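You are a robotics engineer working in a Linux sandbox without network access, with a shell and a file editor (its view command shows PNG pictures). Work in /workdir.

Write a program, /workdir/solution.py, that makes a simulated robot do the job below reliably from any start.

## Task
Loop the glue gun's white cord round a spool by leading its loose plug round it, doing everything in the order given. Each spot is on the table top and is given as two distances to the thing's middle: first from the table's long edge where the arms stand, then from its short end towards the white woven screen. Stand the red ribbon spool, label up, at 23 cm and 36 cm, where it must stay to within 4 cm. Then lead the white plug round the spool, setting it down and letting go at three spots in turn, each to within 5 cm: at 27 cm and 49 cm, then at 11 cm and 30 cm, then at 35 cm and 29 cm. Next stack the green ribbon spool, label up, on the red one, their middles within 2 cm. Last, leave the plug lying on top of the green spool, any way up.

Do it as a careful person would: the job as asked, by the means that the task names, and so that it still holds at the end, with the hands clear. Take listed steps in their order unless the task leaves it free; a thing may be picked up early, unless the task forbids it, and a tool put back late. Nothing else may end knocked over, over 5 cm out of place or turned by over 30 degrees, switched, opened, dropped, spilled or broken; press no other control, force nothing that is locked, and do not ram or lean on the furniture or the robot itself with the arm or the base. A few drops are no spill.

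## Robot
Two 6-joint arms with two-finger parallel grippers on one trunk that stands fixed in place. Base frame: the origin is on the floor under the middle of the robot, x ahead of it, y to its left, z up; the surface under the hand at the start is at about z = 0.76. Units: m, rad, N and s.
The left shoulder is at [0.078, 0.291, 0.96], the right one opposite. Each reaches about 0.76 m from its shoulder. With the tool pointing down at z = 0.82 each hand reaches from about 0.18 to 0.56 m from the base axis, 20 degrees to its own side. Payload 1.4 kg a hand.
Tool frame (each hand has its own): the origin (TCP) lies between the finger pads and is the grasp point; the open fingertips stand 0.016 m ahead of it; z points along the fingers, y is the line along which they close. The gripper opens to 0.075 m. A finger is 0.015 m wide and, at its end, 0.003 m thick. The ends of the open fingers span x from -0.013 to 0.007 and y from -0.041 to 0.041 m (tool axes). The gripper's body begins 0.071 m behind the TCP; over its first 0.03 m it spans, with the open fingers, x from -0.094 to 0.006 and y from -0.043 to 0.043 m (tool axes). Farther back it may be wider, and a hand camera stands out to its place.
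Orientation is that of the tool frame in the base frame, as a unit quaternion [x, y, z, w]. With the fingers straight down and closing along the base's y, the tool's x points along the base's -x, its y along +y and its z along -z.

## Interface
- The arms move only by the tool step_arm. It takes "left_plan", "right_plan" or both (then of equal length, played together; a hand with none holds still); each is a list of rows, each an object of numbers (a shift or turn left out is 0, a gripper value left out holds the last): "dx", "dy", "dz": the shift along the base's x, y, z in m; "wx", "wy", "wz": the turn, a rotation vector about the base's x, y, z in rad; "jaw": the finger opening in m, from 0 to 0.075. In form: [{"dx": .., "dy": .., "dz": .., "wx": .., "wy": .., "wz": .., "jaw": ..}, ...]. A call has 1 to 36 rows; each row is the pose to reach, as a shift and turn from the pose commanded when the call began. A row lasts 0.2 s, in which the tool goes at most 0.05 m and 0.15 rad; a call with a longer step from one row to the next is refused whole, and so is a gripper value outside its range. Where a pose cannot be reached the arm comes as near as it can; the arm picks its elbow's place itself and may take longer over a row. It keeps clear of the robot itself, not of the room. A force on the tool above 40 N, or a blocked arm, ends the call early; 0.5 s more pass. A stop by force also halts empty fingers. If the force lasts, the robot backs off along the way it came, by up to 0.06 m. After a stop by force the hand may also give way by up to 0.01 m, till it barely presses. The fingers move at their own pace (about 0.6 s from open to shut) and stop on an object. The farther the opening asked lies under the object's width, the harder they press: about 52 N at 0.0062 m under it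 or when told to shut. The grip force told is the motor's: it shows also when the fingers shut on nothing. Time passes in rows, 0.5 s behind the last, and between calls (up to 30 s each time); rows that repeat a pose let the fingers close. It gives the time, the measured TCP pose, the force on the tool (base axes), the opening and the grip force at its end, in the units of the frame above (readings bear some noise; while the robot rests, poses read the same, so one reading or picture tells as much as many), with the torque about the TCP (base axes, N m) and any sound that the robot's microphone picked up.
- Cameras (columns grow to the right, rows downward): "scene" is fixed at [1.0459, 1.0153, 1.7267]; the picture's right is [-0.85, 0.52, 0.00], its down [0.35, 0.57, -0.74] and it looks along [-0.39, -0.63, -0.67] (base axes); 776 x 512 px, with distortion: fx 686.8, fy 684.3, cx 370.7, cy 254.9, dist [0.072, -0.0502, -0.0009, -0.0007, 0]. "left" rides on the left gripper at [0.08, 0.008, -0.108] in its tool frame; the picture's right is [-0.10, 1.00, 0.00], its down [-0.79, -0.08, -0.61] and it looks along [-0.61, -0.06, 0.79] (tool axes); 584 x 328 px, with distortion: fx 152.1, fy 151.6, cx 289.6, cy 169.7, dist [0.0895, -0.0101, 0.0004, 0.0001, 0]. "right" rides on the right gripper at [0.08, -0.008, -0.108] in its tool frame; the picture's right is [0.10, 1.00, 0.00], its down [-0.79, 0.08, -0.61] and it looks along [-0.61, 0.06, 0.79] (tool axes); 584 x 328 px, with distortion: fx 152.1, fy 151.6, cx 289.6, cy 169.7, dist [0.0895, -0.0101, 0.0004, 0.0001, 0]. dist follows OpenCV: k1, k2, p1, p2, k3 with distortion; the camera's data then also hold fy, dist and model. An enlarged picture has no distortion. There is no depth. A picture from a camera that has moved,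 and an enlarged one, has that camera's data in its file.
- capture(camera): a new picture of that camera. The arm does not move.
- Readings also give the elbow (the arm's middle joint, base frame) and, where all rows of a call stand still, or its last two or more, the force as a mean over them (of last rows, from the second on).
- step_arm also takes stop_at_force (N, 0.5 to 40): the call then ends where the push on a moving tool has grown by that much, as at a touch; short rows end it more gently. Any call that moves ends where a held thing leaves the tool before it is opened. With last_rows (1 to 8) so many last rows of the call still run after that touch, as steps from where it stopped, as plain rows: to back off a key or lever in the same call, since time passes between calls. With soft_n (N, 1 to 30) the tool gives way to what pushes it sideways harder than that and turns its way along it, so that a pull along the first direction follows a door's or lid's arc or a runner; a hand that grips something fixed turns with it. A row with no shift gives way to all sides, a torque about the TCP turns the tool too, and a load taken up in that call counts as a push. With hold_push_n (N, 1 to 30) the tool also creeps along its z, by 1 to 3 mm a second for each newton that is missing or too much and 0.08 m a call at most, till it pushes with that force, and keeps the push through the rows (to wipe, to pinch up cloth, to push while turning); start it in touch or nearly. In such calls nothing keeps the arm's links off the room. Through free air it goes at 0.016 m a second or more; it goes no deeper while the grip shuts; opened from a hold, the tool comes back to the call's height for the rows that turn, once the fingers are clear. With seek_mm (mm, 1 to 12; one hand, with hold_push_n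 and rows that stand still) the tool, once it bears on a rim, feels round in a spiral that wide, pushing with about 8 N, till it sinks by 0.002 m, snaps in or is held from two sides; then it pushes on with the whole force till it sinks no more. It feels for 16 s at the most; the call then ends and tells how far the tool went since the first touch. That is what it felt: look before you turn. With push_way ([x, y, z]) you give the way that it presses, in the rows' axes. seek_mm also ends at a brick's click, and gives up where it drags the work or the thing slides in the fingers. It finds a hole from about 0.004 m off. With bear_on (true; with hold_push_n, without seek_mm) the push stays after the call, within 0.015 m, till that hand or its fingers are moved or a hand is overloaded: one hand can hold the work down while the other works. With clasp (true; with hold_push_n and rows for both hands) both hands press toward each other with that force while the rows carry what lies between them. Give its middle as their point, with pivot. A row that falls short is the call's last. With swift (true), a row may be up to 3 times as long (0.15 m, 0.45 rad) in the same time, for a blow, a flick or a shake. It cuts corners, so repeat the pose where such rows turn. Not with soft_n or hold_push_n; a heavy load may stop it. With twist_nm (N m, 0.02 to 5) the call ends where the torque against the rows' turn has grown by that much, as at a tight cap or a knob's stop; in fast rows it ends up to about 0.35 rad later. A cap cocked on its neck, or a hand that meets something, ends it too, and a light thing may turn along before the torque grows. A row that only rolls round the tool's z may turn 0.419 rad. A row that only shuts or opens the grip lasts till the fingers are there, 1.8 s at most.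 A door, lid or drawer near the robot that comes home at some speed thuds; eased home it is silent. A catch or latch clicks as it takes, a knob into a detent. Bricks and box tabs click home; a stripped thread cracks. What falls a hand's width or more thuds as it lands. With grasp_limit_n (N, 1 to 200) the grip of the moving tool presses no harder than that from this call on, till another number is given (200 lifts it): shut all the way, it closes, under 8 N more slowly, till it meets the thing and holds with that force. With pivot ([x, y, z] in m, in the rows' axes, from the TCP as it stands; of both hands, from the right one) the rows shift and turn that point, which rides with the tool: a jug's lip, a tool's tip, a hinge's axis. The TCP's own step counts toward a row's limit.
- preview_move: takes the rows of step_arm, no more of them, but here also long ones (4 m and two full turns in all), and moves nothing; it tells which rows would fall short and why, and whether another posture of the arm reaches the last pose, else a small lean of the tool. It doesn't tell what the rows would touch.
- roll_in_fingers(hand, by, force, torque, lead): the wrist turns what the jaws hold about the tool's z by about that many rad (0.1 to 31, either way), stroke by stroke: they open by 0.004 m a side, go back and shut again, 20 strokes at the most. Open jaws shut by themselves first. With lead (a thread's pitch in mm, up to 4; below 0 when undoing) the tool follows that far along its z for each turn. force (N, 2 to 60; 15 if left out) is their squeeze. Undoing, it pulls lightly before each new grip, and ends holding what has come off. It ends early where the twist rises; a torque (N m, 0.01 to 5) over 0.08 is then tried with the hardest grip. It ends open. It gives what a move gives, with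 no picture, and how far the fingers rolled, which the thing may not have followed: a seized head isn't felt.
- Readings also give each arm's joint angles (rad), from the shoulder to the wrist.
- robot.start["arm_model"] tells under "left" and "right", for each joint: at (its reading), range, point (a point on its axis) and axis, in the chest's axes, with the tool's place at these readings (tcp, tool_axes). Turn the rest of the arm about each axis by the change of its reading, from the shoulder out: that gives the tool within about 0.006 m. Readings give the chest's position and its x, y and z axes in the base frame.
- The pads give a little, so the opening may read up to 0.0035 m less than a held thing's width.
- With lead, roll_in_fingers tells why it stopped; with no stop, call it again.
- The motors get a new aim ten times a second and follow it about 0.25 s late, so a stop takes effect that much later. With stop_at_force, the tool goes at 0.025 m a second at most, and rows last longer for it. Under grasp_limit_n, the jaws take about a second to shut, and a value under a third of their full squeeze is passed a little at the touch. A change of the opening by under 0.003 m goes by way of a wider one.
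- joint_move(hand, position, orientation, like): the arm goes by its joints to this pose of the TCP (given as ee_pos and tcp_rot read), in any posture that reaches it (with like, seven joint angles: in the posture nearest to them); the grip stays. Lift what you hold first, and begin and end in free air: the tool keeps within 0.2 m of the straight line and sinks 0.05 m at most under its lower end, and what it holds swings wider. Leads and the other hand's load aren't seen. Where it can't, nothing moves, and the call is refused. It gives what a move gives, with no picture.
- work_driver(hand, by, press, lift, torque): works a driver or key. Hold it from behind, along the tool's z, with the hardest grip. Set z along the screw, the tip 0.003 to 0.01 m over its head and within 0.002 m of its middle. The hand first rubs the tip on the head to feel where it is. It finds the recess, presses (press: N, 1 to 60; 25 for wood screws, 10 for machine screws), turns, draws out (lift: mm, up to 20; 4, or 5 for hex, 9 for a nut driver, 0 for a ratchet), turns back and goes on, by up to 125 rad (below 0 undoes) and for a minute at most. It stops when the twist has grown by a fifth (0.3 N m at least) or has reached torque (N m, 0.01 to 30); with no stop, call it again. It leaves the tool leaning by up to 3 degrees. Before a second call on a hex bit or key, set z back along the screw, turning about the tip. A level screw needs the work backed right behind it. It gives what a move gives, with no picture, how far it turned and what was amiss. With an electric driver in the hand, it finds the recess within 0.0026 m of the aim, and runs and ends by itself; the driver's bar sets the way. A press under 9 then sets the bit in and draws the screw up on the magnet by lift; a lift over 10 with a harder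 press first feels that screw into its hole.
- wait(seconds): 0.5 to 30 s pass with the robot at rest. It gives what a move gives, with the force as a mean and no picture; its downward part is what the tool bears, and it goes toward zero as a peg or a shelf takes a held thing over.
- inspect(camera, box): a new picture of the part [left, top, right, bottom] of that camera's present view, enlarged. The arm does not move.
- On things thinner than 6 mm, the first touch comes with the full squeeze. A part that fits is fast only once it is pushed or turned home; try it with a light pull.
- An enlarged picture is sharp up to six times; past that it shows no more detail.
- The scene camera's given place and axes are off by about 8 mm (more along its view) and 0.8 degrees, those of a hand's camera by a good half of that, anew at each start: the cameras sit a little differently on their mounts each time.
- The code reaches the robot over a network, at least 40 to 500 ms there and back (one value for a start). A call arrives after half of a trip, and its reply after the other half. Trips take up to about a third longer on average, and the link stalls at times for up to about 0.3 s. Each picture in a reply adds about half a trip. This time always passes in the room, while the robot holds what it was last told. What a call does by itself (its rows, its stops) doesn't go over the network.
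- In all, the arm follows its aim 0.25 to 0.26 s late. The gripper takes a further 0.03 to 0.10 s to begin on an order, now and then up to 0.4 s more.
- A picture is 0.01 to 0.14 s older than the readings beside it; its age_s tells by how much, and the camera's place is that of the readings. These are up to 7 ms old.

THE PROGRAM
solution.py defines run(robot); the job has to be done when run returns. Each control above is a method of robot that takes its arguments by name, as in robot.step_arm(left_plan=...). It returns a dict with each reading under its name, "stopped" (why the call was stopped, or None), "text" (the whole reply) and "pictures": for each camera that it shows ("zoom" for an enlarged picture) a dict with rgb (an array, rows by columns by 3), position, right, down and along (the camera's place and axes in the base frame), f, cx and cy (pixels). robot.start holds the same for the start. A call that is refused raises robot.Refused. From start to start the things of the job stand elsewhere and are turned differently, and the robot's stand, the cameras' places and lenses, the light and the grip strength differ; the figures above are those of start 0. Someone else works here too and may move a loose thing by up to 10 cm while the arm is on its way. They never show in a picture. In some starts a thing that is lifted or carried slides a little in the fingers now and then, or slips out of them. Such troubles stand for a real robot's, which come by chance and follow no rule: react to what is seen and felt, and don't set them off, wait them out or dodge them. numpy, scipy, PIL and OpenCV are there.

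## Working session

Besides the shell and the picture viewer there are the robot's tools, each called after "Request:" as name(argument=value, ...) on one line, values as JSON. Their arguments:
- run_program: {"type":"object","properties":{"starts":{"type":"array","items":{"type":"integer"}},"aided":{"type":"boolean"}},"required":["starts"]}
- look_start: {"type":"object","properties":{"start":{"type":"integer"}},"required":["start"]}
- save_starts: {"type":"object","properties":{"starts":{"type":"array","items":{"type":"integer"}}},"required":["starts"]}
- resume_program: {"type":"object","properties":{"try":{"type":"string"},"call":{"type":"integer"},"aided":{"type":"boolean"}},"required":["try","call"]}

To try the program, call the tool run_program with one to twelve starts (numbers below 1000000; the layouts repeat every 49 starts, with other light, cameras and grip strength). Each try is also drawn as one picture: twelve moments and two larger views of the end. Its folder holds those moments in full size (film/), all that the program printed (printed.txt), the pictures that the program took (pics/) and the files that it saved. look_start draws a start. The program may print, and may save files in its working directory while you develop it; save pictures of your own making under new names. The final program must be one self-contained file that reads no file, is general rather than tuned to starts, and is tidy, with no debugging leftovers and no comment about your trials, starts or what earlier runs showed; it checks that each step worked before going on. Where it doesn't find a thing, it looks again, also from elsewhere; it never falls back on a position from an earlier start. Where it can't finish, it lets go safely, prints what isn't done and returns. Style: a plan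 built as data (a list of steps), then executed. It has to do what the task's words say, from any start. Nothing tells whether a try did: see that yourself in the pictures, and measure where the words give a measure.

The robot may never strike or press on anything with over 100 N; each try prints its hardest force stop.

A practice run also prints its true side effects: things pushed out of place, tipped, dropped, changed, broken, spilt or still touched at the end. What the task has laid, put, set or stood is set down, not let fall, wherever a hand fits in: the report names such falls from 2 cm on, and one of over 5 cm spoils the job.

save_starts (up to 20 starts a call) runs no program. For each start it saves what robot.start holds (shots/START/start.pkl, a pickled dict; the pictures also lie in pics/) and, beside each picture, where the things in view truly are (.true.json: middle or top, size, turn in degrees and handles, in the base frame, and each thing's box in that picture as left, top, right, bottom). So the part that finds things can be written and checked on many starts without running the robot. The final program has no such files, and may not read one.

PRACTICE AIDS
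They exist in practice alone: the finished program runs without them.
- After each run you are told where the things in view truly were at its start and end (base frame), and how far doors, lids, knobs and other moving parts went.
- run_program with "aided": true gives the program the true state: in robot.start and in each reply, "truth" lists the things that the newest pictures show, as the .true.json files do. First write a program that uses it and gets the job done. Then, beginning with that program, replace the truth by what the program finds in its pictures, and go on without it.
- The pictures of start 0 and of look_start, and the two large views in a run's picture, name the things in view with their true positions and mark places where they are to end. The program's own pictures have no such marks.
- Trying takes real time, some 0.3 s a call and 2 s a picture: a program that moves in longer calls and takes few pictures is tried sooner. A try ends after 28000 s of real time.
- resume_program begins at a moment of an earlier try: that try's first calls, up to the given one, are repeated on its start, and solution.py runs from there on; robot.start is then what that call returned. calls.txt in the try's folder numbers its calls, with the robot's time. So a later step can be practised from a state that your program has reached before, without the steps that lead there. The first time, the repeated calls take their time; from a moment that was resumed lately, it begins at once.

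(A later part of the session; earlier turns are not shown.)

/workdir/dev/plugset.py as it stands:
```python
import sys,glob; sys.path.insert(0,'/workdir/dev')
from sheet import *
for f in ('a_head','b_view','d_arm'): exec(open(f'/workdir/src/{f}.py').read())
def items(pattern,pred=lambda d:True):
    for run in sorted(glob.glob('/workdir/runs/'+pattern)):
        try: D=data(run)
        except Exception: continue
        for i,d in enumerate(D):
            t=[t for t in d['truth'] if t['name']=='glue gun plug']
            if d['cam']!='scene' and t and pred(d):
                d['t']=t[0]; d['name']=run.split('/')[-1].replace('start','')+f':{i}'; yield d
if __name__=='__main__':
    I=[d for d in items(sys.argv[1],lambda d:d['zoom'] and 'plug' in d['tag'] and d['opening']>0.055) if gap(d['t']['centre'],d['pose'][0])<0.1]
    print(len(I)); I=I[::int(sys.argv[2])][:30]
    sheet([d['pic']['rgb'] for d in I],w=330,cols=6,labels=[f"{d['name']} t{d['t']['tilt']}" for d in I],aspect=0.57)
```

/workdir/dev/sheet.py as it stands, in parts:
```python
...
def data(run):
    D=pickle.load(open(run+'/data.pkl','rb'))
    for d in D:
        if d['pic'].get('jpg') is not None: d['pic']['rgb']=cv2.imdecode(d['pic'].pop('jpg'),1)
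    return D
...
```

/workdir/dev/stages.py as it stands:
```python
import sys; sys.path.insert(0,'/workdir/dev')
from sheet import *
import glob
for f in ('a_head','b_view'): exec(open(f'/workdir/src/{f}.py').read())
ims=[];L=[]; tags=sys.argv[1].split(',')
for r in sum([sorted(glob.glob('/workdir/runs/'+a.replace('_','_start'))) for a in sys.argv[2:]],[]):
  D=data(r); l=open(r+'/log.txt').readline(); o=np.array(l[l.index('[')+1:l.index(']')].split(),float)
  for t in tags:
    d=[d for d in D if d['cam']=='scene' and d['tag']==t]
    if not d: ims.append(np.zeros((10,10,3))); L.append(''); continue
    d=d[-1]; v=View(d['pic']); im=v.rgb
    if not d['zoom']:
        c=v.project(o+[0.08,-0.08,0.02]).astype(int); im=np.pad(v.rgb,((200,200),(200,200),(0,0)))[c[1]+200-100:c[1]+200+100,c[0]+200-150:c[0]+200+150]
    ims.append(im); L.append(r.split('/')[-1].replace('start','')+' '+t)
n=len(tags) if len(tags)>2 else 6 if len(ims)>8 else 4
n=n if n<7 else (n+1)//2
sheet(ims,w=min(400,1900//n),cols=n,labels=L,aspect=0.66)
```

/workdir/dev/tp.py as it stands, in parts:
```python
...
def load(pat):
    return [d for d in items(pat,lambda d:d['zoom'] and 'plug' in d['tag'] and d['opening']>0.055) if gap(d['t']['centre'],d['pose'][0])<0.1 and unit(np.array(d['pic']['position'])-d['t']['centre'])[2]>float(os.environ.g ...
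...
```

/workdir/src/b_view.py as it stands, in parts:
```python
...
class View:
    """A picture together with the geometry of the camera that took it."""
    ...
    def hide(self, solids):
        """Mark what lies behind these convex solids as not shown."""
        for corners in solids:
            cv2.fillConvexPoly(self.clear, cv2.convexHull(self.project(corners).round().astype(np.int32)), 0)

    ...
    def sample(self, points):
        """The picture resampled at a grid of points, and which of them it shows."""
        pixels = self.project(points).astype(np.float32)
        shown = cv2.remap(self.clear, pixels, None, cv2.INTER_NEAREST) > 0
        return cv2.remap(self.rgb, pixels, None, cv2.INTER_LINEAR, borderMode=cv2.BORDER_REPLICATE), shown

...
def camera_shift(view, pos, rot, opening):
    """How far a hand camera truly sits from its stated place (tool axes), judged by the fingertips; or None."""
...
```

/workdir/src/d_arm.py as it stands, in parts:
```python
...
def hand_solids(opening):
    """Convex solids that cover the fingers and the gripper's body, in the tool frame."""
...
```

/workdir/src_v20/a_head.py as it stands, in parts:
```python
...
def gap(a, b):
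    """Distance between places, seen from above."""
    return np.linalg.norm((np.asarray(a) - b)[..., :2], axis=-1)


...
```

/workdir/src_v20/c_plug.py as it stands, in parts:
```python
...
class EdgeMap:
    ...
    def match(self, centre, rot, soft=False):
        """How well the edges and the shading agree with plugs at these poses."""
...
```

View /workdir/dev/a.png

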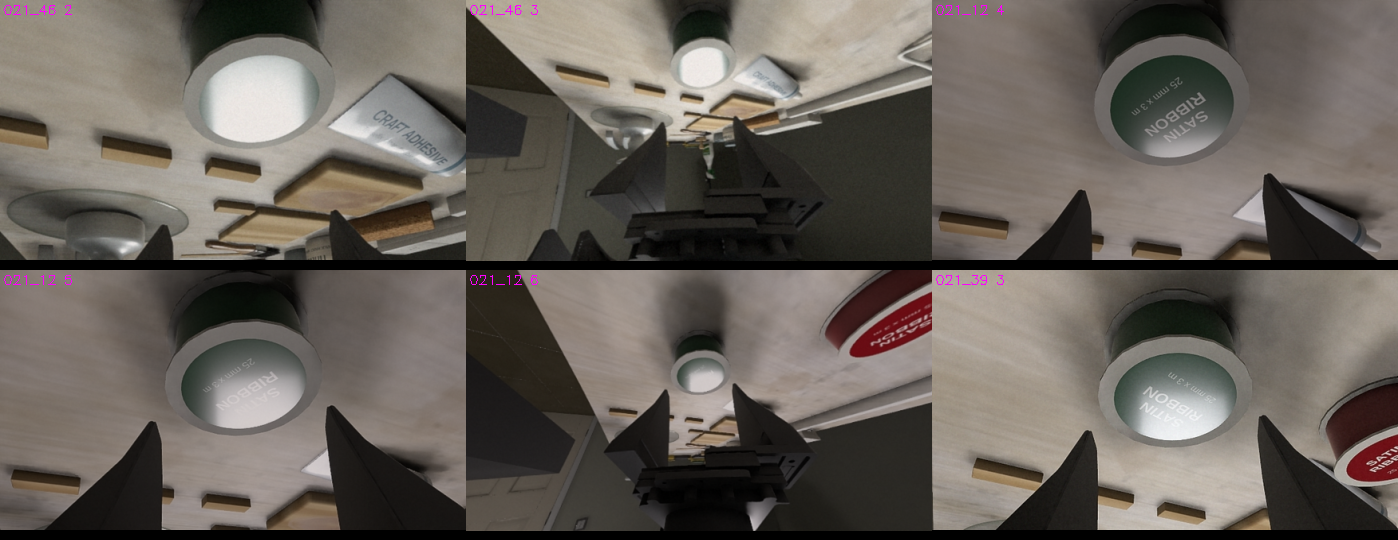

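```bash
cd /workdir && for s in 37 22 43; do echo == $s; grep -v "down\|off \[.*\]$\|^spool\|PLAN\|  at " runs/021_start$s/log.txt | cut -c1-120 | sed 's/  */ /g' | head -32; done
```

```text
== 37
origin [0.43 0.14 0.76]
 opening 0.0691
 opening 0.0691
 SEE 0.44 [ 13. -12.7 3.4] -177/-3/2 | [ 11.9 -10.3 2. ] -179.0 1 i 12 call 48
 SEE 0.45 [ 12.6 -12.5 3.5] -178/-2/2 | [ 11.9 -10.3 2. ] -179.0 1 i 13 call 51
hook -178.2315
start plug [ 11.9 -10.3 2. ] -179.0 1 [ 0.8 -1.3 1.7] [ 1.1 27.4 1.7] call 52
 plan left 0.24 [34. -0. -0. -0.]
 plan right 0.24 [34. -0. -0. -0.]
 SEE 0.44 [ 13.7 -12.5 2.9] 176/-17/10 | [ 11.9 -10.3 2. ] -179.0 1 i 15 call 55
 SEE 0.29 [ 12.2 -11.7 3.7] 179/-0/4 | [ 11.9 -10.3 2. ] -179.0 1 i 16 call 58
 opening 0.0298 [-0.0005 -0.0002 -0.0023]
 WAY 0 l [ 11.7 -11.6 3.6] off [ 0.3 -0.1 1.2] 1 0.0298
 WAY 1 l [ 7.6 -13.8 4. ] off [ 0.2 -0.2 0.8] 1 0.0298
 WAY 2 l [ -3.3 -14.8 4.2] off [ 0. -0.2 0.6] 1 0.0298
 WAY 3 l [ 2.5 -13.7 4.1] off [ 0.2 -0.3 -0.3] 0 0.0298
 HELD [ 2.9 -14.1 3.2] 0.03
 SEE 0.53 [ 5.4 -16.1 1.2] -173/-21/15 | [ 3.5 -12.7 2. ] 178.0 2 i 17 call 73
 plan left 1.1878 [23. -0. -0. -0.]
 plan right 1.0139 [11. -0. -0. -0.]
 SEE 0.09 [10.5 -8.6 1.5] 74/2/-105 | [ 3.5 -12.7 2. ] 178.0 2 i 18 call 78
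 SEE 0.49 [ 4. -11.3 3.4] 178/5/-26 | [ 3.5 -12.7 2. ] 178.0 2 i 19 call 82
 SEE 0.54 [ 3.4 -11.2 3.4] 178/3/4 | [ 3.5 -12.7 2. ] 178.0 2 i 20 call 85
 plan left 0.08 [11. -0. -0. -0.]
 plan right 0.12 [17. -0. -0. -0.]
 SEE 0.49 [ 6.1 -16. 0.7] -177/-31/26 | [ 3.5 -12.7 2. ] 178.0 2 i 21 call 90
 plan left 1.687 [23. -0. -0. -0.]
 plan right 1.5688 [11. -0. -0. -0.]
 SEE 0.16 [ -0.4 -13.8 3.3] 173/3/-36 | [ 3.5 -12.7 2. ] 178.0 2 i 22 call 96
 SEE 0.46 [ 3.9 -11.2 3.5] 175/-1/-5 | [ 3.5 -12.7 2. ] 178.0 2 i 23 call 100
 SEE 0.56 [ 3.5 -11.2 3.4] 176/-0/3 | [ 3.5 -12.7 2. ] 178.0 2 i 24 call 103
 plan left 0.08 [11. -0. -0. -0.]
== 22
origin [0.38 0.09 0.76]
 opening 0.0692
 opening 0.0685
 SEE 0.64 [23.9 -7.9 1.9] -168/-23/9 | [ 21.6 -10.3 2. ] -164.0 9 i 11 call 52
 SEE 0.59 [23.6 -8.1 2.2] -168/-23/8 | [ 21.6 -10.3 2. ] -164.0 9 i 12 call 55
hook -168.2973
start plug [ 21.6 -10.3 2. ] -164.0 9 [ 0.3 -1.5 1.7] [ 2.5 28.3 1.7] call 56
 plan left 0.5482 [46. -6. -0. -0.]
 plan right 0.3785 [46. -0. -0. -0.]
 SEE 0.62 [28.2 -8. 1.2] -74/0/47 | [ 21.6 -10.3 2. ] -164.0 9 i 14 call 59
 plan left 3.0628 [-52. 11. 11. -17.]
 plan right 4.5504 [ 52. -23. 23. -0.]
 SEE 0.14 [ 27.5 -12.4 4. ] -98/-7/25 | [ 21.6 -10.3 2. ] -164.0 9 i 15 call 65
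 SEE 0.63 [ 22.2 -10.5 2.7] -167/-5/-3 | [ 21.6 -10.3 2. ] -164.0 9 i 16 call 69
 SEE 0.62 [ 21.9 -10.5 2.9] -164/-8/-3 | [ 21.6 -10.3 2. ] -164.0 9 i 17 call 72
 plan left 0.4778 [52. -0. 6. -0.]
 plan right 0.28 [40. -0. -0. -0.]
 SEE 0.60 [26.4 -7.5 1.7] -85/6/49 | [ 21.6 -10.3 2. ] -164.0 9 i 18 call 77
 plan left 2.5008 [-52. 11. 11. -9.]
 plan right 3.0925 [ 52. -17. 17. -0.]
 SEE 0.67 [ 21.4 -11.5 3.2] -162/-7/3 | [ 21.6 -10.3 2. ] -164.0 9 i 19 call 83
 plan left 0.4941 [52. -0. 6. -0.]
 plan right 0.24 [34. -0. -0. -0.]
 SEE 0.57 [23.2 -8.5 2.9] -167/-23/4 | [ 21.6 -10.3 2. ] -164.0 9 i 20 call 89
 plan left 0.36 [52. -0. -0. -0.]
 plan right 0.32 [46. -0. -0. -0.]
 SEE 0.60 [29.4 -7.4 1.4] 116/4/-60 | [ 21.6 -10.3 2. ] -164.0 9 i 21 call 92
 plan left 2.7118 [ 52. 11. -6. -26.]
 plan right 5.0907 [-46. -29. -34. -0.]
 SEE 0.13 [ 27.8 -14.5 3.9] 88/8/-30 | [ 21.6 -10.3 2. ] -164.0 9 i 22 call 98
 SEE 0.57 [ 22.4 -10.7 2.5] -166/-6/-4 | [ 21.6 -10.3 2. ] -164.0 9 i 23 call 102
 SEE 0.67 [ 22. -10.6 2.9] -162/-10/-1 | [ 21.6 -10.3 2. ] -164.0 9 i 24 call 105
== 43
origin [0.43 0.09 0.76]
 TEXT left hand an: row 1 (row 1: the arm can't take that pose from this posture; short by 0.008 m and 0.0 rad)
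 TEXT left hand an: row 1 (row 1: the arm can't take that pose from this posture; short by 0.005 m and 0.0 rad)
 TEXT left hand : row 2 (row 2: the arm can't take that pose from this posture; short by 0.009 m and 0.017 rad)
 opening 0.0689
 opening 0.0696
 SEE 0.42 [ 25.7 -11.4 3. ] 52/5/1 | [ 24.5 -11.6 2. ] 49.0 0 i 12 call 50
 SEE 0.32 [29.5 -7. 2.6] -45/28/-35 | [ 24.5 -11.6 2. ] 49.0 0 i 13 call 53
 SEE 0.09 [ 23.1 -15.2 2.8] -126/8/-37 | [ 24.5 -11.6 2. ] 49.0 0 i 14 call 58
 SEE 0.13 [ 1.4 -0.8 0.9] 141/1/-78 | [ 24.5 -11.6 2. ] 49.0 0 i 15 call 63
 SEE 0.26 [32.3 -4.5 0.6] -83/-5/99 | [ 24.5 -11.6 2. ] 49.0 0 i 16 call 66
 SEE 0.12 [ 5.1 -30.5 2.2] 167/-21/154 | [ 24.5 -11.6 2. ] 49.0 0 i 17 call 69
 SEE 0.06 [ 0.9 -4.2 2.6] 124/49/-57 | [ 24.5 -11.6 2. ] 49.0 0 i 18 call 74
 SEE 0.28 [ 42.1 -10.7 2.8] -106/22/-32 | [ 24.5 -11.6 2. ] 49.0 0 i 19 call 77
 SEE -0.16 [ 40.3 -15.7 -2.8] -123/0/-19 | [ 24.5 -11.6 2. ] 49.0 0 i 20 call 80
 SEE 0.15 [ 4.5 -30.6 2.8] -11/19/11 | [ 24.5 -11.6 2. ] 49.0 0 i 21 call 85
 SEE 0.21 [ 28.1 -33.3 2.8] -102/5/47 | [ 24.5 -11.6 2. ] 49.0 0 i 22 call 88
 SEE 0.05 [26.3 1.3 3. ] -23/7/-6 | [ 24.5 -11.6 2. ] 49.0 0 i 23 call 93
 SEE 0.10 [-24.4 -13.5 2.9] -91/-2/-27 | [ 24.5 -11.6 2. ] 49.0 0 i 24 call 98
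 SEE 0.19 [ 18.5 -49.2 2.2] -91/19/-45 | [ 24.5 -11.6 2. ] 49.0 0 i 25 call 101
 SEE 0.10 [-23.9 -0.8 1.3] 92/-14/87 | [ 24.5 -11.6 2. ] 49.0 0 i 26 call 106
 SEE -0.04 [-1.4 24. 2.5] 75/18/-95 | [ 24.5 -11.6 2. ] 49.0 0 i 27 call 109
 SEE 0.27 [ 6.8 -39.4 2.7] -2/12/-19 | [ 24.5 -11.6 2. ] 49.0 0 i 28 call 114
 SEE 0.27 [ 5.1 -36.3 2.7] -7/20/-83 | [ 24.5 -11.6 2. ] 49.0 0 i 29 call 117
 SEE 0.09 [42.8 21.7 2.3] 57/21/-50 | [ 24.5 -11.6 2. ] 49.0 0 i 30 call 122
 SEE 0.03 [ 25.8 -43.1 3.2] -159/26/40 | [ 24.5 -11.6 2. ] 49.0 0 i 31 call 127
 SEE 0.20 [-20.4 -24.3 3. ] -179/8/1 | [ 24.5 -11.6 2. ] 49.0 0 i 32 call 130
 SEE 0.17 [-23. 10.3 3.3] -88/12/-8 | [ 24.5 -11.6 2. ] 49.0 0 i 33 call 135
 SEE 0.28 [-21.4 -40.1 1.1] 90/4/-82 | [ 24.5 -11.6 2. ] 49.0 0 i 34 call 140
 SEE 0.23 [-22.1 -40.2 1.1] 84/3/-100 | [ 24.5 -11.6 2. ] 49.0 0 i 35 call 143
hook 84.1115
start plug [ 24.5 -11.6 2. ] 49.0 0 [ 0.2 -0.4 1.7] [ 0.7 27.5 1.7] call 144
```

```bash
cd /workdir && cat dev/fits.py; python3 dev/fits.py 021_37:13,17,18,20 021_22:12,14,15,18,21 021_43:12,13,14
```

```text
from tp import *
ims=[];L=[]
for a in sys.argv[1:]:
    run,idx=a.split(':'); D=data(glob.glob('/workdir/runs/'+run.replace('_','_start'))[0])
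    for i in eval('['+idx+']'):
        d=D[i]; im=np.ascontiguousarray(d['pic']['rgb']); v=View(d['pic'])
        if 'fit' in d:
            v.position=v.position+d.get('shift',0)
            for f,col in zip(d['fit'][:2],((255,0,0),(0,0,255))):
                p,w,l=plug_outline(f[1][None],f[2][None],v.position)
                for q in v.project(p[0][l[0]>0]): cv2.circle(im,tuple(q.round().astype(int)),1,col,-1)
        ims.append(im); L.append(f'{run}:{i}')
sheet(ims,w=480,cols=min(4,len(ims)),aspect=0.57,labels=L)
```

View /workdir/dev/a.png

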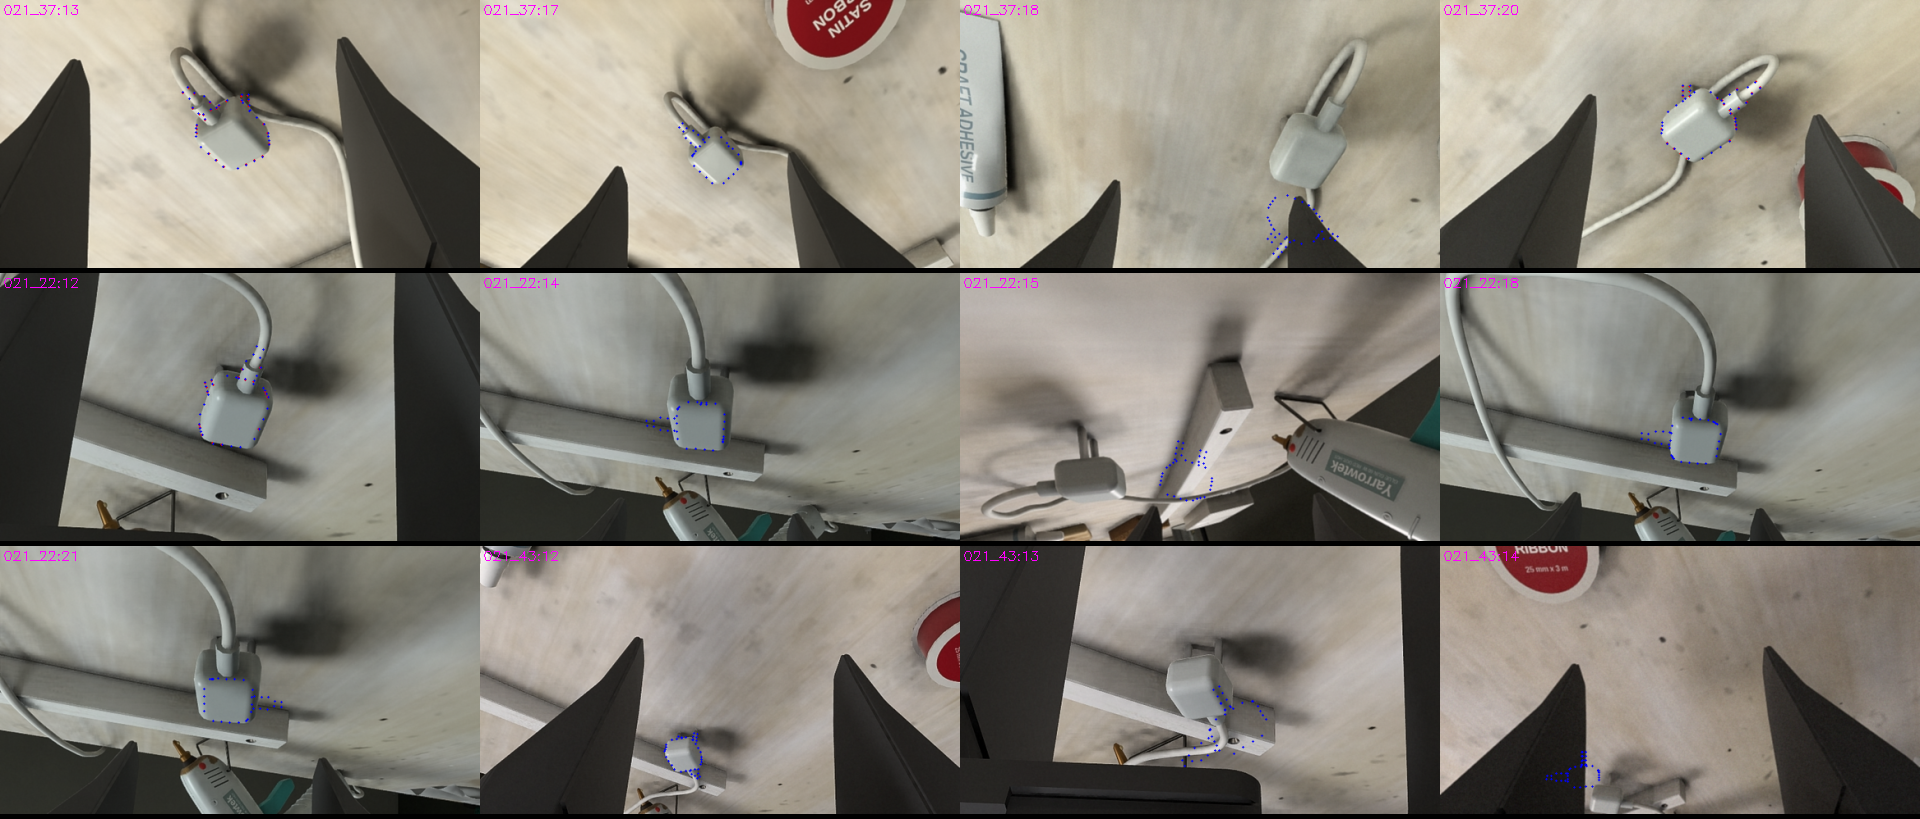

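```bash
cd /workdir && cat > dev/ph.py <<'EOF'
import sys,re
for a in sys.argv[1:]:
    print('==',a); out=[]
    for l in open('/workdir/runs/'+a.replace('_','_start')+'/log.txt'):
        l=re.sub(r'\s+',' ',l).strip().replace('[ ','[').replace(' ]',']')
        if l.startswith('drift'): out.append('d%.1f'%sum(float(x)**2 for x in re.findall(r'-?[\d.]+',l))**.5 if '[' in l else 'dNone')
        m=re.match(r'(\S+) plug \[(\S+) (\S+) (\S+)\] (\S+) (\S+) (.*) call',l)
        if m and not re.match(r'(s\d|end\d?)\.\d|end\d?w',m[1]):
            sp=' '.join('(%.1f,%.1f%s)'%(float(x),float(y),'' if abs(float(z)-1.7)<.3 or abs(float(z)-5.1)<.3 else ' z'+z) for x,y,z in re.findall(r'\[(\S+) (\S+) (\S+)\]',m[7]) if abs(float(y))<20)
            out.append('\n %s P(%.1f,%.1f,%.1f) h%.0f t%s %s'%(m[1],*map(float,m.groups()[1:5]),m[6],sp))
        if l.startswith(('STOP','UNFIN','CRASH')): out.append(l[:70])
    print(*out)
EOF
python3 dev/ph.py 021_18 021_0 021_48 021_4 021_10 021_13
```

```text
== 021_18

 start P(17.3,-9.1,2.0) h-142 t1 (0.5,-0.5) 
 s1 P(2.5,-14.5,2.0) h-125 t4 (0.5,-0.5) d0.0 d0.0 d0.0 d0.0 d0.0 d0.1 d0.0 d0.0 d0.0 d0.0 d0.0 d0.1 d0.1 d0.1 
 s2.h P(-13.5,6.4,2.1) h172 t1 (0.5,-0.4) d0.1 
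 s2 P(-12.4,6.2,1.8) h-175 t28 (0.5,-0.4) d0.1 d0.2 d0.9 d1.7 d3.0 
 s3.h P(-11.7,5.8,1.4) h-179 t50 (1.5,5.2) d2.9 
 s3.h P(10.8,9.4,1.4) h160 t51 (1.5,5.2) 
 s3 P(10.8,9.3,1.5) h174 t49 (1.5,5.2) 
 stacked P(12.5,9.1,2.0) h172 t14 (1.5,5.2) (2.2,4.9) 
 end.h P(6.1,1.5,8.7) h-149 t18 (2.2,4.9 z2.7) (3.6,3.9 z5.7) 
 end P(7.8,2.7,2.0) h-160 t2 (-3.9,7.4) (1.6,6.3 z3.7) 
 end0.h P(4.7,4.2,8.3) h-156 t4 (-3.9,7.4) (1.6,6.3 z3.7) 
 end0 P(9.3,4.3,2.0) h-179 t12 (-4.0,7.5) (1.3,6.7 z3.7) 
 end1.h P(5.1,5.8,7.8) h-175 t9 (-4.0,7.5) (1.3,6.7 z3.7) 
 end1 P(8.0,6.0,1.4) h179 t50 (-4.1,7.5) (1.8,7.4 z3.5)
== 021_0

 start P(18.0,-10.9,2.0) h-114 t1 (0.4,-1.6) 
 s1 P(3.4,-15.4,2.0) h-101 t2 (0.4,-1.6) d0.0 d0.0 d0.1 d0.0 d0.0 d0.0 d0.0 d0.0 d0.0 d0.0 d0.0 d0.0 d0.0 d0.1 d0.1 
 s2.h P(-12.5,4.6,2.1) h-148 t6 (0.4,-1.6) d0.1 
 s2 P(-12.2,4.9,2.0) h-138 t8 (0.4,-1.6) d0.0 d0.0 d0.5 d0.8 d1.5 d1.5 d1.5 d2.1 
 s3.h P(-11.7,4.7,2.0) h-140 t8 (1.1,2.3) d1.7 
 s3.h P(11.1,8.6,2.0) h-165 t8 (1.1,2.3) 
 s3 P(10.8,8.6,1.9) h-163 t21 (1.1,2.3) 
 stacked P(14.3,8.2,2.0) h-180 t8 (1.8,3.0) (1.5,2.2) 
 end.h P(1.2,1.5,8.8) h-138 t7 (1.7,3.0) (1.5,2.2) 
 end P(0.6,-0.9,8.0) h-111 t56 (1.8,2.9) (2.0,1.6)
== 021_48

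 start P(21.6,-10.7,2.0) h-56 t0 (0.4,-0.5) 
 s1 P(3.8,-14.2,1.9) h-32 t19 (0.4,-0.5) d0.0 d0.1 d0.1 d0.0 d0.0 d0.0 d0.0 d0.0 d0.0 d0.0 d0.0 d0.0 d0.0 d0.0 d0.0 
 s2.h P(-12.6,5.9,2.0) h-113 t21 (0.4,-0.5) d0.1 
 s2 P(-14.3,4.9,1.9) h-92 t59 (0.4,-0.5) d0.0 d0.0 d0.1 d0.2 d0.1 d0.1 d0.8 d1.5 d2.2 
 s3.h P(-14.1,4.6,1.9) h-84 t57 (2.7,-0.6) d2.2 
 s3.h P(12.0,9.1,1.9) h-108 t57 (2.7,-0.6) 
 s3 P(12.7,8.5,1.9) h-86 t57 (2.7,-0.6) 
 stacked P(12.7,8.5,1.9) h-86 t57 (2.7,-0.6) (3.1,-0.8) 
 end.h P(2.7,-0.4,8.7) h-80 t58 (2.7,-0.6) (3.2,-0.8) 
 end P(3.7,-1.7,8.4) h-64 t49 (2.5,-0.7) (2.7,-1.1)
== 021_4

 start P(15.0,-10.9,2.0) h-32 t4 (-0.9,0.6) 
 s1 P(3.8,-12.8,2.0) h-19 t11 (-0.9,0.6) d0.1 d0.1 d0.1 d0.1 d0.1 d0.1 d0.1 d0.1 d0.1 d0.1 d0.1 d0.1 d0.1 d0.1 d0.1 
 s2.h P(-13.3,7.8,2.0) h-54 t16 (-0.9,0.6) d0.1 
 s2 P(-13.2,7.7,2.0) h-52 t9 (-0.9,0.6) d0.7 d1.0 d1.6 d2.1 
 s3.h P(-12.9,7.7,2.0) h-46 t7 (0.4,3.0) d1.8 
 s3.h P(11.9,9.4,2.1) h-66 t6 (0.4,3.0) 
 s3 P(12.0,9.0,2.0) h-52 t6 (0.4,3.0) 
 stacked P(12.0,9.0,2.0) h-52 t6 (0.3,3.0) (1.6,2.3) 
 end.h P(1.5,2.7,8.8) h-39 t6 (0.4,3.0) (1.6,2.3) 
 end P(14.4,-3.8,2.0) h-29 t4 (0.2,2.6) (6.5,0.2 z3.5) 
 end0.h P(7.5,-0.2,8.9) h-29 t2 (0.2,2.6) (6.6,0.1 z3.5) 
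 end0 P(13.2,-6.2,2.0) h-22 t7 (0.2,2.6) (6.5,0.2 z3.5) 
 end1.h P(6.0,0.3,8.9) h-24 t5 (0.2,2.6) (6.5,0.1 z3.5) 
 end1 P(7.6,-0.3,8.6) h-27 t31 (0.2,2.6) (6.5,0.2 z3.5)
== 021_10

 start P(23.4,-14.2,2.0) h12 t0 (0.0,-0.1) 
 s1 P(2.1,-14.1,1.8) h48 t66 (0.0,-0.1) d0.0 d0.0 d0.0 d0.0 d0.0 d0.0 d0.0 d0.0 d0.0 d0.0 d0.0 d1.2 d3.0 
 s2.h P(2.6,-14.1,2.6) h110 t91 (-0.4,3.2) d3.1 
 s2.h P(-12.0,5.9,3.7) h164 t152 (0.1,2.6) 
 s2 P(-12.4,4.9,2.8) h154 t123 (0.2,2.4) 
 s3.h P(12.2,8.0,2.9) h132 t128 (0.3,2.0) 
 s3 P(11.3,8.1,2.6) h166 t165 (0.3,2.0) 
 stacked P(11.3,8.1,2.6) h166 t165 (0.3,2.0) (0.1,1.7) 
 end.h P(0.0,1.5,9.1) h177 t170 (0.3,2.0) (0.1,1.7) 
 end P(2.0,-0.4,9.6) h143 t121 (0.2,2.1) (-0.3,2.2)
== 021_13

 start P(17.0,-9.5,2.0) h143 t1 (0.3,-0.6) 
 s1 P(2.8,-13.3,2.1) h129 t6 (0.3,-0.6) 
 s2.h P(-11.8,6.0,2.1) h102 t5 (0.3,-0.6) 
 s2 P(-12.0,6.2,2.0) h105 t3 (0.3,-0.6) 
 s3.h P(12.6,8.5,2.1) h92 t3 (0.3,-0.6) 
 s3 P(12.8,8.1,2.0) h89 t0 (0.3,-0.6) 
 stacked P(12.8,8.1,2.0) h89 t0 (0.3,-0.6) (0.3,-0.7) 
 end.h P(0.2,-0.5,8.9) h107 t2 (0.3,-0.6) (0.3,-0.7) 
 end P(0.3,-0.2,8.5) h102 t49 (0.3,-0.6) (0.3,-0.7)
```

```bash
cd /workdir && python3 dev/stages.py stacked,end.1,end.h,end 021_4 021_18 021_0 021_48 && grep -n "end\.\|HELD\|down" runs/021_start4/log.txt | sed 's/  */ /g' | cut -c1-130 | sed -n '/end.0/,/end.h/p' | head -14
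```

```text
196:end.0 plug [11.8 9.1 10.9] -51.0 6 [0.3 3. 1.7] [1.6 2.3 5.1] call 291
198:end.1 plug [-3.4 0.2 11.5] -40.0 7 [0.3 3. 1.7] [1.6 2.3 5.1] call 293
200:end.2 plug [ 1.2 2.8 11.1] -39.0 6 [0.3 3. 1.7] [1.6 2.3 5.1] call 295
201: down 0.0059 0.0055 -0.0096
202: down 0.002 0.0039 -0.0097
203: down -0.0007 0.0027 -0.011
204: down -0.0049 0.0042 -0.0108
205: down -0.0052 0.0003 -0.0145
206: HELD [2.1 1.4 9. ] 0.029
207:end.h plug [1.5 2.7 8.8] -39.0 6 [0.4 3. 1.7] [1.6 2.3 5.1] call 302
```

View /workdir/dev/a.png

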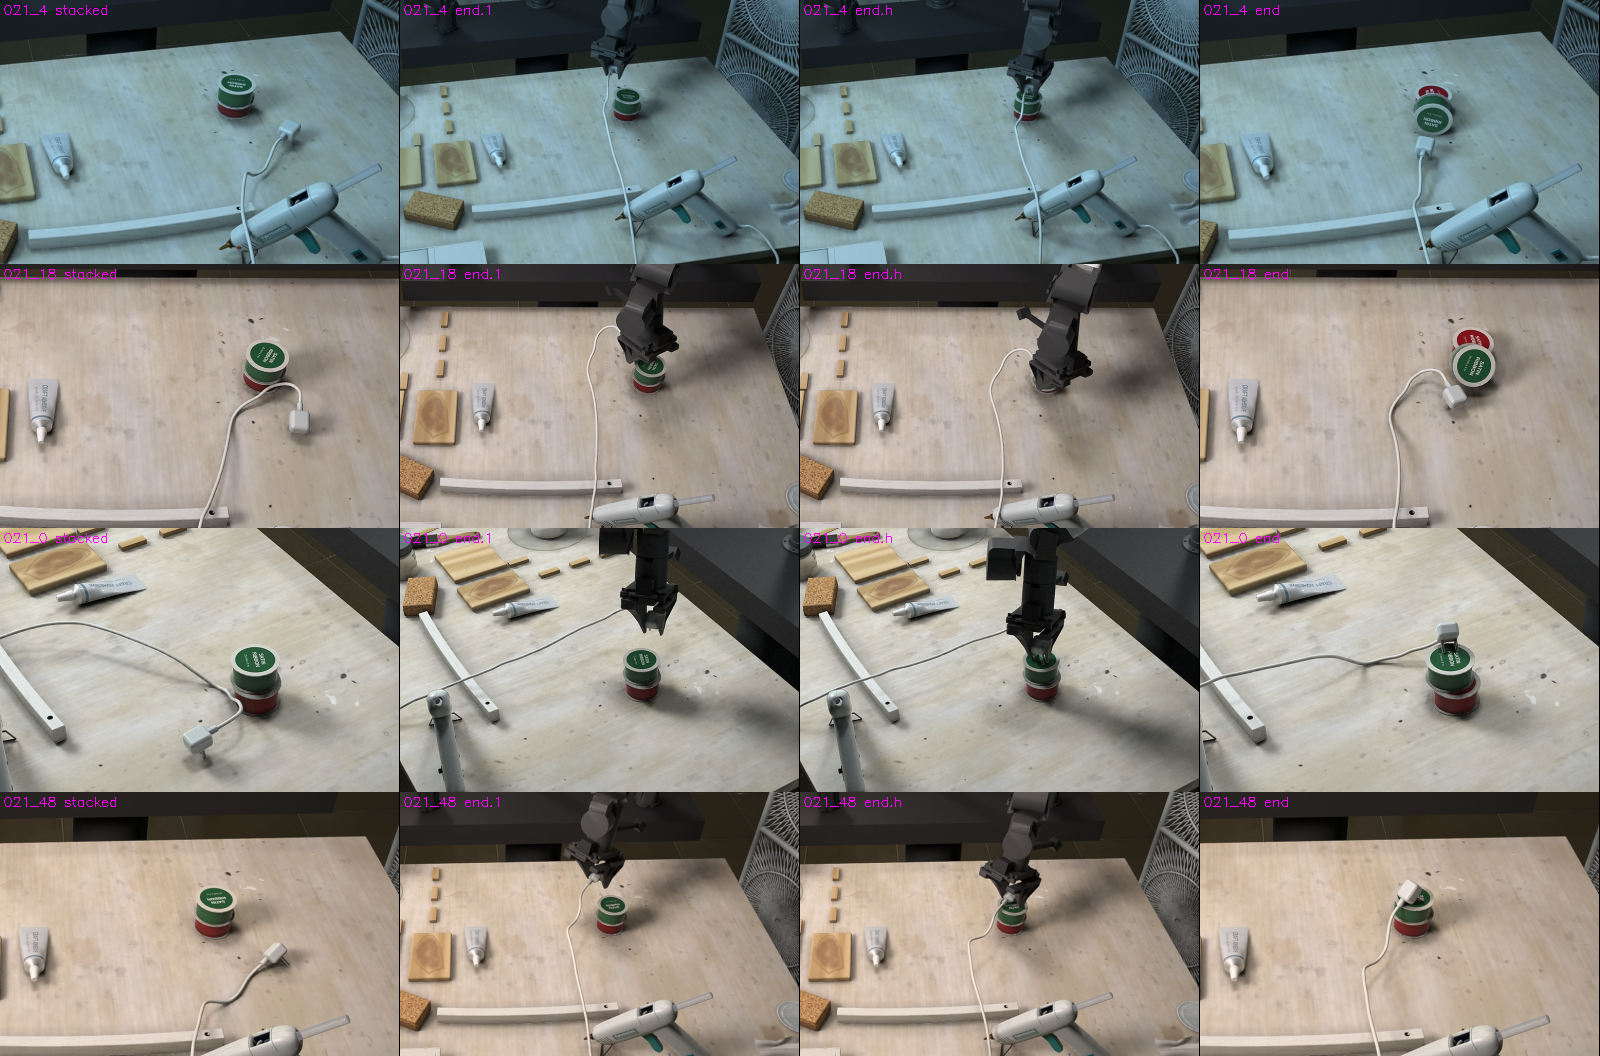

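```bash
cd /workdir && grep "WAY" runs/021_start4/log.txt | tail -9 | head -3 | cut -c1-60; sed -n '296,308p' runs/021_start4/calls.txt | tr '\n' ';'; cat > solution.py <<'EOF'
import numpy as np
def run(robot):
    o=np.array([0.43,0.09,0.76]); s=robot.wait(seconds=0.5)
    h='left' if s['left_opening']<0.06 else 'right'
    def show(tag,r):
        q=robot.inspect(camera='scene',box=[250,170,520,350])
        T=[t for t in q['truth'] if t['name'] in('glue gun plug','ribbon spool')]
        print(tag,np.round((np.array(r[h+'_ee_pos'])-o)*100,1),r[h+'_opening'],r[h+'_ft_force'],*[(np.round((np.array(t['centre'])-o)*100,1).tolist(),t['yaw'],t['tilt']) for t in T])
    show('held',s)
    for w in (0.034,0.04,0.048,0.06,0.075):
        show(w,robot.step_arm(**{h+'_plan':[{'jaw':w}]*2}))
    for k in range(3):
        show('up',robot.step_arm(**{h+'_plan':[{'dz':0.012}]*2}))
EOF
```

```text
   WAY 0 l [12.5  8.2 11.3] off [ 0.1 -0.1  0.5] 1 0.0294
   WAY 1 l [-3.  -1.5 11.7] off [-0.2 -0.1 -0. ] 0 0.0294
   WAY 2 l [ 1.7  1.5 11.3] off [-0.  -0.1 -0.6] 1 0.0294
296 431.2 s step_arm;297 432.2 s step_arm;298 433.2 s step_arm;299 434.1 s step_arm;300 435.1 s step_arm;301 436.1 s step_arm;302 436.2 s inspect;303 442.1 s step_arm;304 444.2 s step_arm;305 445.9 s step_arm;306 447.1 s step_arm;307 447.1 s inspect;308 457.3 s step_arm;
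```

Request:
resume_program(try="021_start4", call=301, aided=true)

```text
start 4: the program ran to its end; ended at 447 s after 18 calls; force stops 0; side effects: none; picture: runs/022_start4/film.png
truly, at the start (base frame, m): ribbon spool middle [0.446, -0.085, 0.777], turned 168.0 degrees; craft table far end top [0.55, 0.23, 0.76], turned 0.0 degrees; glue gun plug middle [0.58, -0.019, 0.78], turned -122.0 degrees; craft table top [0.66, -0.5, 0.76], turned 0.0 degrees; ribbon spool middle [0.296, -0.237, 0.777], turned -157.0 degrees; small wooden block middle [0.33, -0.33, 0.765], turned 0.0 degrees; small wooden block middle [0.41, -0.33, 0.765], turned 0.0 degrees; small wooden block middle [0.25, -0.33, 0.765], turned 0.0 degrees; craft adhesive tube middle [0.52, -0.23, 0.771], turned 90.0 degrees; small wooden block middle [0.45, -0.41, 0.765], turned 0.0 degrees; adhesive tube cap middle [0.582, -0.23, 0.779], turned 90.0 degrees; wooden plaque middle [0.55, -0.33, 0.767], turned 0.0 degrees; candle holder middle [0.318, -0.506, 0.822], turned 0.0 degrees; round glass plate middle [0.32, -0.51, 0.762], turned 0.0 degrees; square base board middle [0.545, -0.47, 0.766], turned 0.0 degrees; wooden slat middle [0.723, -0.13, 0.773], turned 90.0 degrees
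truly, at the end (base frame, m): ribbon spool middle [0.434, 0.118, 0.777], turned 173.0 degrees; craft table far end top [0.55, 0.23, 0.76], turned 0.0 degrees; glue gun plug middle [0.571, 0.041, 0.78], turned -116.0 degrees; craft table top [0.66, -0.5, 0.76], turned 0.0 degrees; ribbon spool middle [0.453, 0.108, 0.811], turned -114.0 degrees; candle holder middle [0.318, -0.506, 0.822], turned 0.0 degrees; round glass plate middle [0.32, -0.51, 0.762], turned 0.0 degrees; small wooden block middle [0.25, -0.33, 0.765], turned 0.0 degrees; small wooden block middle [0.33, -0.33, 0.765], turned 0.0 degrees; small wooden block middle [0.41, -0.33, 0.765], turned 0.0 degrees; small wooden block middle [0.45, -0.41, 0.765], turned 0.0 degrees; craft adhesive tube middle [0.52, -0.23, 0.771], turned 90.0 degrees; adhesive tube cap middle [0.582, -0.23, 0.779], turned 90.0 degrees; hot glue gun middle [0.821, 0.081, 0.792], turned 74.0 degrees; glue gun stand middle [0.802, 0.013, 0.778], turned to -0.0 degrees (shut 0.0, open 120.0); wooden slat middle [0.723, -0.13, 0.773], turned 90.0 degrees
truly, parts that move: glue gun stand turns from 0 (shut) to 120 (open) degrees: -0 at the start, -0 to -0 on the way, -0 at the end; glue gun trigger turns from 0 (shut) to 20 (open) degrees: -0 at the start, -0 to -0 on the way, -0 at the end; loaded glue stick slides from 0 (shut) to 134 (open) mm: 0 at the start, 0 to 0 on the way, 0 at the end
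held [2.1 1.3 9. ] 0.0293 [2.9, -1.1, 4.3] ([0.4, 3.0, 1.7], 173.0, 0) ([1.6, 2.7, 8.8], -129.0, 6) ([1.6, 2.3, 5.1], -115.0, 0)
0.034 [2.2 1.3 8.9] 0.0344 [1.5, -1.6, 3.8] ([0.2, 2.6, 1.7], 173.0, 0) ([3.8, 1.1, 8.5], -119.0, 37) ([1.5, 1.9, 5.1], -115.0, 0)
0.04 [2.2 1.3 9. ] 0.0403 [1.8, -1.9, 4.0] ([0.2, 2.6, 1.7], 173.0, 1) ([4.2, 1.1, 8.5], -120.0, 37) ([1.6, 1.9, 5.1], -115.0, 1)
0.048 [2.2 1.1 9. ] 0.0483 [2.5, -1.1, 2.6] ([0.3, 2.7, 1.8], 173.0, 1) ([4.6, 1.1, 8.5], -120.0, 38) ([1.7, 2.0, 5.1], -115.0, 1)
0.06 [2.2 1.1 9. ] 0.0603 [-1.2, 0.1, 2.6] ([0.4, 2.8, 1.7], 173.0, 1) ([4.9, 1.2, 8.5], -121.0, 38) ([1.8, 2.1, 5.1], -115.0, 1)
0.075 [2.  1.3 8.6] 0.075 [-2.3, 0.4, 1.1] ([0.4, 2.8, 1.7], 173.0, 0) ([14.1, -4.9, 2.0], -116.0, 4) ([2.3, 1.8, 5.1], -114.0, 0)
up [1.5 1.5 8.8] 0.075 [-3.0, 0.9, -0.8] ([0.4, 2.8, 1.7], 173.0, 0) ([14.1, -4.9, 2.0], -116.0, 4) ([2.3, 1.8, 5.1], -114.0, 0)
up [1.5 1.5 9.5] 0.075 [0.5, -0.4, -2.5] ([0.4, 2.8, 1.7], 173.0, 0) ([14.1, -4.9, 2.0], -116.0, 4) ([2.3, 1.8, 5.1], -114.0, 0)
up [ 1.6  1.5 10.8] 0.075 [-0.3, -0.7, -1.1] ([0.4, 2.8, 1.7], 173.0, 0) ([14.1, -4.9, 2.0], -116.0, 4) ([2.3, 1.8, 5.1], -114.0, 0)
```

```bash
cd /workdir && cat dev/tp.py; grep -h STOP runs/0[12]*/log.txt | cut -c1-90 | sort | uniq -c | sort -rn | head -8; cat > dev/bias.py <<'EOF'
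import pickle,glob,re,numpy as np
rows=[]
for r in sorted(glob.glob('/workdir/runs/02[01]_start*')):
    D=pickle.load(open(r+'/data.pkl','rb')); seen={}
    tops=[np.array(m.split(','),float) for m in re.findall(r'spool \w+ \(array\(\[(.*?)\]',open(r+'/log.txt').read())]
    Z=[d for d in D if d['zoom'] and 'see_spool' in d['tag']]
    k=0
    for t in tops:
        for i in range(k,len(Z)):
            d=Z[i]; c=min((np.array(x['centre'])+[0,0,0.017] for x in d['truth'] if x['name']=='ribbon spool'),key=lambda c:np.linalg.norm(c-t),default=np.ones(3))
            if np.linalg.norm((d['pose'][0]-t)[:2])<0.05 and np.linalg.norm(c-t)<0.04:
                seen.setdefault((d['cam'][0],tuple((c[:2]*10).round().astype(int).tolist())),[]).append(t-c); k=i+1; break
    print(r[-7:],*[f"{k[0]}{k[1]}{(np.median(v,0)*1000).round().astype(int).tolist()}".replace(' ','') for k,v in seen.items()])
EOF
python3 dev/bias.py
```

```text
import os; os.environ['OMP_NUM_THREADS']='1'
from plugset import *
import time
_s=open('/workdir/src/c_plug.py').read()
for _r in os.environ.get('SUB','').split(';'):
    if _r: _a,_b=_r.split('=>'); assert _a in _s,_a; _s=_s.replace(_a,_b)
exec(_s); cv2.setNumThreads(1)
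def view_of(d):
    v=View(d['pic']); pos,rot=d['pose']; v.hide(pos+hand_solids(d['opening'])@rot.T); return v
def draw(v,c,R_,edges=False):
    e=EdgeMap(v,c,0.05); im=np.ascontiguousarray(cv2.resize(v.sample(e.points)[0],None,fx=2,fy=2)); im=np.clip((im-im.mean())*1.5+150,0,255).astype(np.uint8)
    if edges: im=np.dstack([cv2.resize(np.hypot(e.sharp[...,0],e.sharp[...,1]),None,fx=2,fy=2)*255]*3).astype(np.uint8)
    p,w,l=plug_outline(c[None],R_[None],v.position)
    for q in e.pixels(p[0][l[0]>0]): cv2.circle(im,tuple((q*2+0.5).round().astype(int)),1,(255,0,0),-1)
    return im
def one(d,within=0.04):
    v=view_of(d); t=d['t']; C=np.array(t['centre']); lev=TABLE_Z+(0 if C[2]<0.80 else 0.068 if C[2]>0.83 else 0.034)
    t0=time.time(); s,c,R_=find_plug(v,C+[0.01,-0.01,0.005],within,lev)
    e=(s,gap(c,C)*1000,(c[2]-C[2])*1000,np.degrees(min(wrap(heading(R_[:,1])-np.radians(t['yaw']+90)),wrap(heading(R_[:,0])-np.radians(t['yaw'])),key=abs)),np.degrees(np.arccos(R_[2,2]))-t['tilt'],time.time()-t0)
    return e,c,R_
def load(pat):
    return [d for d in items(pat,lambda d:d['zoom'] and 'plug' in d['tag'] and d['opening']>0.055) if gap(d['t']['centre'],d['pose'][0])<0.1 and unit(np.array(d['pic']['position'])-d['t']['centre'])[2]>float(os.environ.get('STEEP',0))]
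if __name__=='__main__':
    I=load(sys.argv[1])[::int(sys.argv[2])]; r=[one(d) for d in I]; E=np.array([x[0] for x in r])
    bad=(E[:,1]>25)|(abs(E[:,3])>20)|(abs(E[:,4])>25); print(len(I),'bad',bad.sum(),'median',np.median(abs(E),0).round(2),'score pct',np.percentile(E[~bad,0],[0,10,50]).round(2),'bad scores',E[bad,0].round(2))
    k=list(np.nonzero(bad)[0][:16]); k+=list(np.nonzero(~bad)[0])[:24-len(k)]
    sheet([draw(view_of(I[i]),*r[i][1:],edges=len(sys.argv)>3) for i in k],w=240,cols=8,aspect=1,labels=[I[i]['name']+' %.2f %.0f %.0f'%(E[i,0],E[i,3],E[i,4]) for i in k])
      1    STOP step_arm stopped in row 9 (left hand): the force on the tool passed its limit at 4
      1    STOP step_arm stopped in row 8 (left hand): the held thing left the tool; the commanded
      1    STOP step_arm stopped in row 6 (right hand): the force on the tool passed its limit at 
      1    STOP step_arm stopped in row 3 (left hand): the force on the tool passed its limit at 4
      1    STOP step_arm stopped in row 2 (right hand): the force on the tool passed its limit at 
      1    STOP step_arm stopped in row 14 (left hand): the held thing left the tool; the commande
      1    STOP step_arm stopped in row 11 (right hand): the force on the tool passed its limit at
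      1    STOP step_arm stopped in row 1 (left hand): the force on the tool passed its limit at 4
_start0 l(3,-1)[-6,-17,13] l(4,4)[2,5,3] r(5,0)[-2,13,9] r(4,1)[-4,18,10]
start10 l(3,-1)[-2,2,2] l(4,3)[0,0,-4] r(5,-1)[3,-1,-3] r(4,0)[2,1,0] l(4,0)[-2,1,-1]
_start0 l(3,-1)[-5,-17,12] l(4,4)[2,5,-2] r(5,0)[-2,13,9] r(4,1)[-4,18,10] l(4,1)[1,-8,0]
start10 l(3,-1)[-3,2,2] l(4,3)[2,-1,-6] r(5,-1)[2,-1,-3] r(4,0)[3,2,-1] l(4,1)[-5,0,0]
start12 l(3,-2)[-1,0,2]
start13 l(3,-2)[-3,-2,4] l(4,3)[2,-1,-5] r(5,-2)[2,4,1] r(4,0)[-1,6,4] l(4,0)[-2,-2,-2]
start18 l(2,-1)[-10,-18,2] l(2,0)[-10,-18,2] l(4,4)[3,4,0] r(5,0)[-1,5,0] r(4,1)[-5,6,5] l(4,1)[6,-14,-6]
start22 l(3,-2)[-8,-1,14] l(4,4)[-2,1,1] r(5,-1)[0,10,4] r(4,1)[-5,14,7]
start37 l(3,-1)[-12,-25,13] l(4,4)[3,8,8] r(5,0)[-2,11,8] r(4,1)[-7,14,13]
start39 l(4,-1)[9,7,-3]
_start4 l(3,-2)[-7,-20,18] l(4,4)[3,4,0] l(4,-1)[4,-20,14] r(4,-1)[7,-4,-10] r(4,1)[9,-5,-5] l(4,1)[8,-15,1] l(5,1)[11,-15,-1]
start43 l(3,-2)[-12,-27,17] l(4,4)[3,6,7] r(5,-1)[0,3,4] r(4,1)[-2,7,8]
start46
start48 l(3,-2)[-4,-8,6] l(4,4)[2,2,-2] r(6,-1)[0,1,4] r(4,1)[-3,7,7] l(5,1)[1,-4,-1]
```

```bash
cd /workdir && cat dev/plugset.py | head -20; cat > dev/mk.py <<'EOF'
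"""collect see_plug pictures into one benchmark file"""
from tp import *
out=[]
for pat in sys.argv[2:]:
    L=items(pat,lambda d:d['zoom'] and 'plug' in d['tag'] and d['opening']>0.055); sh={}
    for d in L:
        if 'shift' not in d:
            s=camera_shift(View(d['pic']),*d['pose'],d['opening'])
            if s is not None: sh.setdefault((d['name'].split(':')[0],d['cam']),[]).append(s)
    last={}
    for d in L:
        if 'shift' not in d: d['shift']=d['pose'][1]@np.median(sh.get((d['name'].split(':')[0],d['cam']),[np.zeros(3)]),0)
        v=View(d['pic'],d['shift']); pos,rot=d['pose']; v.hide(pos+hand_solids(d['opening'])@rot.T); C=np.array(d['t']['centre'])
        near=v.sample((C+np.random.default_rng(0).normal(0,0.012,(40,3)))[None])[1].mean()
        key=(d['name'].split(':')[0],d['cam'],tuple((pos/0.015).round()),tuple((C/0.005).round()))
        if near>0.9 and gap(C,pos)<0.15 and key not in last:
            last[key]=1; p=dict(d['pic']); p['rgb']=cv2.imencode('.png',p['rgb'])[1]
            out.append(dict(pic=p,shift=d['shift'],pose=d['pose'],opening=d['opening'],t=d['t'],name=d['name'],cam=d['cam']))
    print(pat,len(out))
pickle.dump(out,open(sys.argv[1],'wb'))
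EOF
cd dev && python3 mk.py /workdir/dev/bench.pkl '016*' '017*' '018*' '020*' '021_start[0-2]*' '021_start[3-9]*'
```

```text
import sys,glob; sys.path.insert(0,'/workdir/dev')
from sheet import *
for f in ('a_head','b_view','d_arm'): exec(open(f'/workdir/src/{f}.py').read())
def items(pattern,pred=lambda d:True):
    for run in sorted(glob.glob('/workdir/runs/'+pattern)):
        try: D=data(run)
        except Exception: continue
        for i,d in enumerate(D):
            t=[t for t in d['truth'] if t['name']=='glue gun plug']
            if d['cam']!='scene' and t and pred(d):
                d['t']=t[0]; d['name']=run.split('/')[-1].replace('start','')+f':{i}'; yield d
if __name__=='__main__':
    I=[d for d in items(sys.argv[1],lambda d:d['zoom'] and 'plug' in d['tag'] and d['opening']>0.055) if gap(d['t']['centre'],d['pose'][0])<0.1]
    print(len(I)); I=I[::int(sys.argv[2])][:30]
    sheet([d['pic']['rgb'] for d in I],w=330,cols=6,labels=[f"{d['name']} t{d['t']['tilt']}" for d in I],aspect=0.57)
016* 0
017* 0
018* 0
020* 0
021_start[0-2]* 0
021_start[3-9]* 0
```

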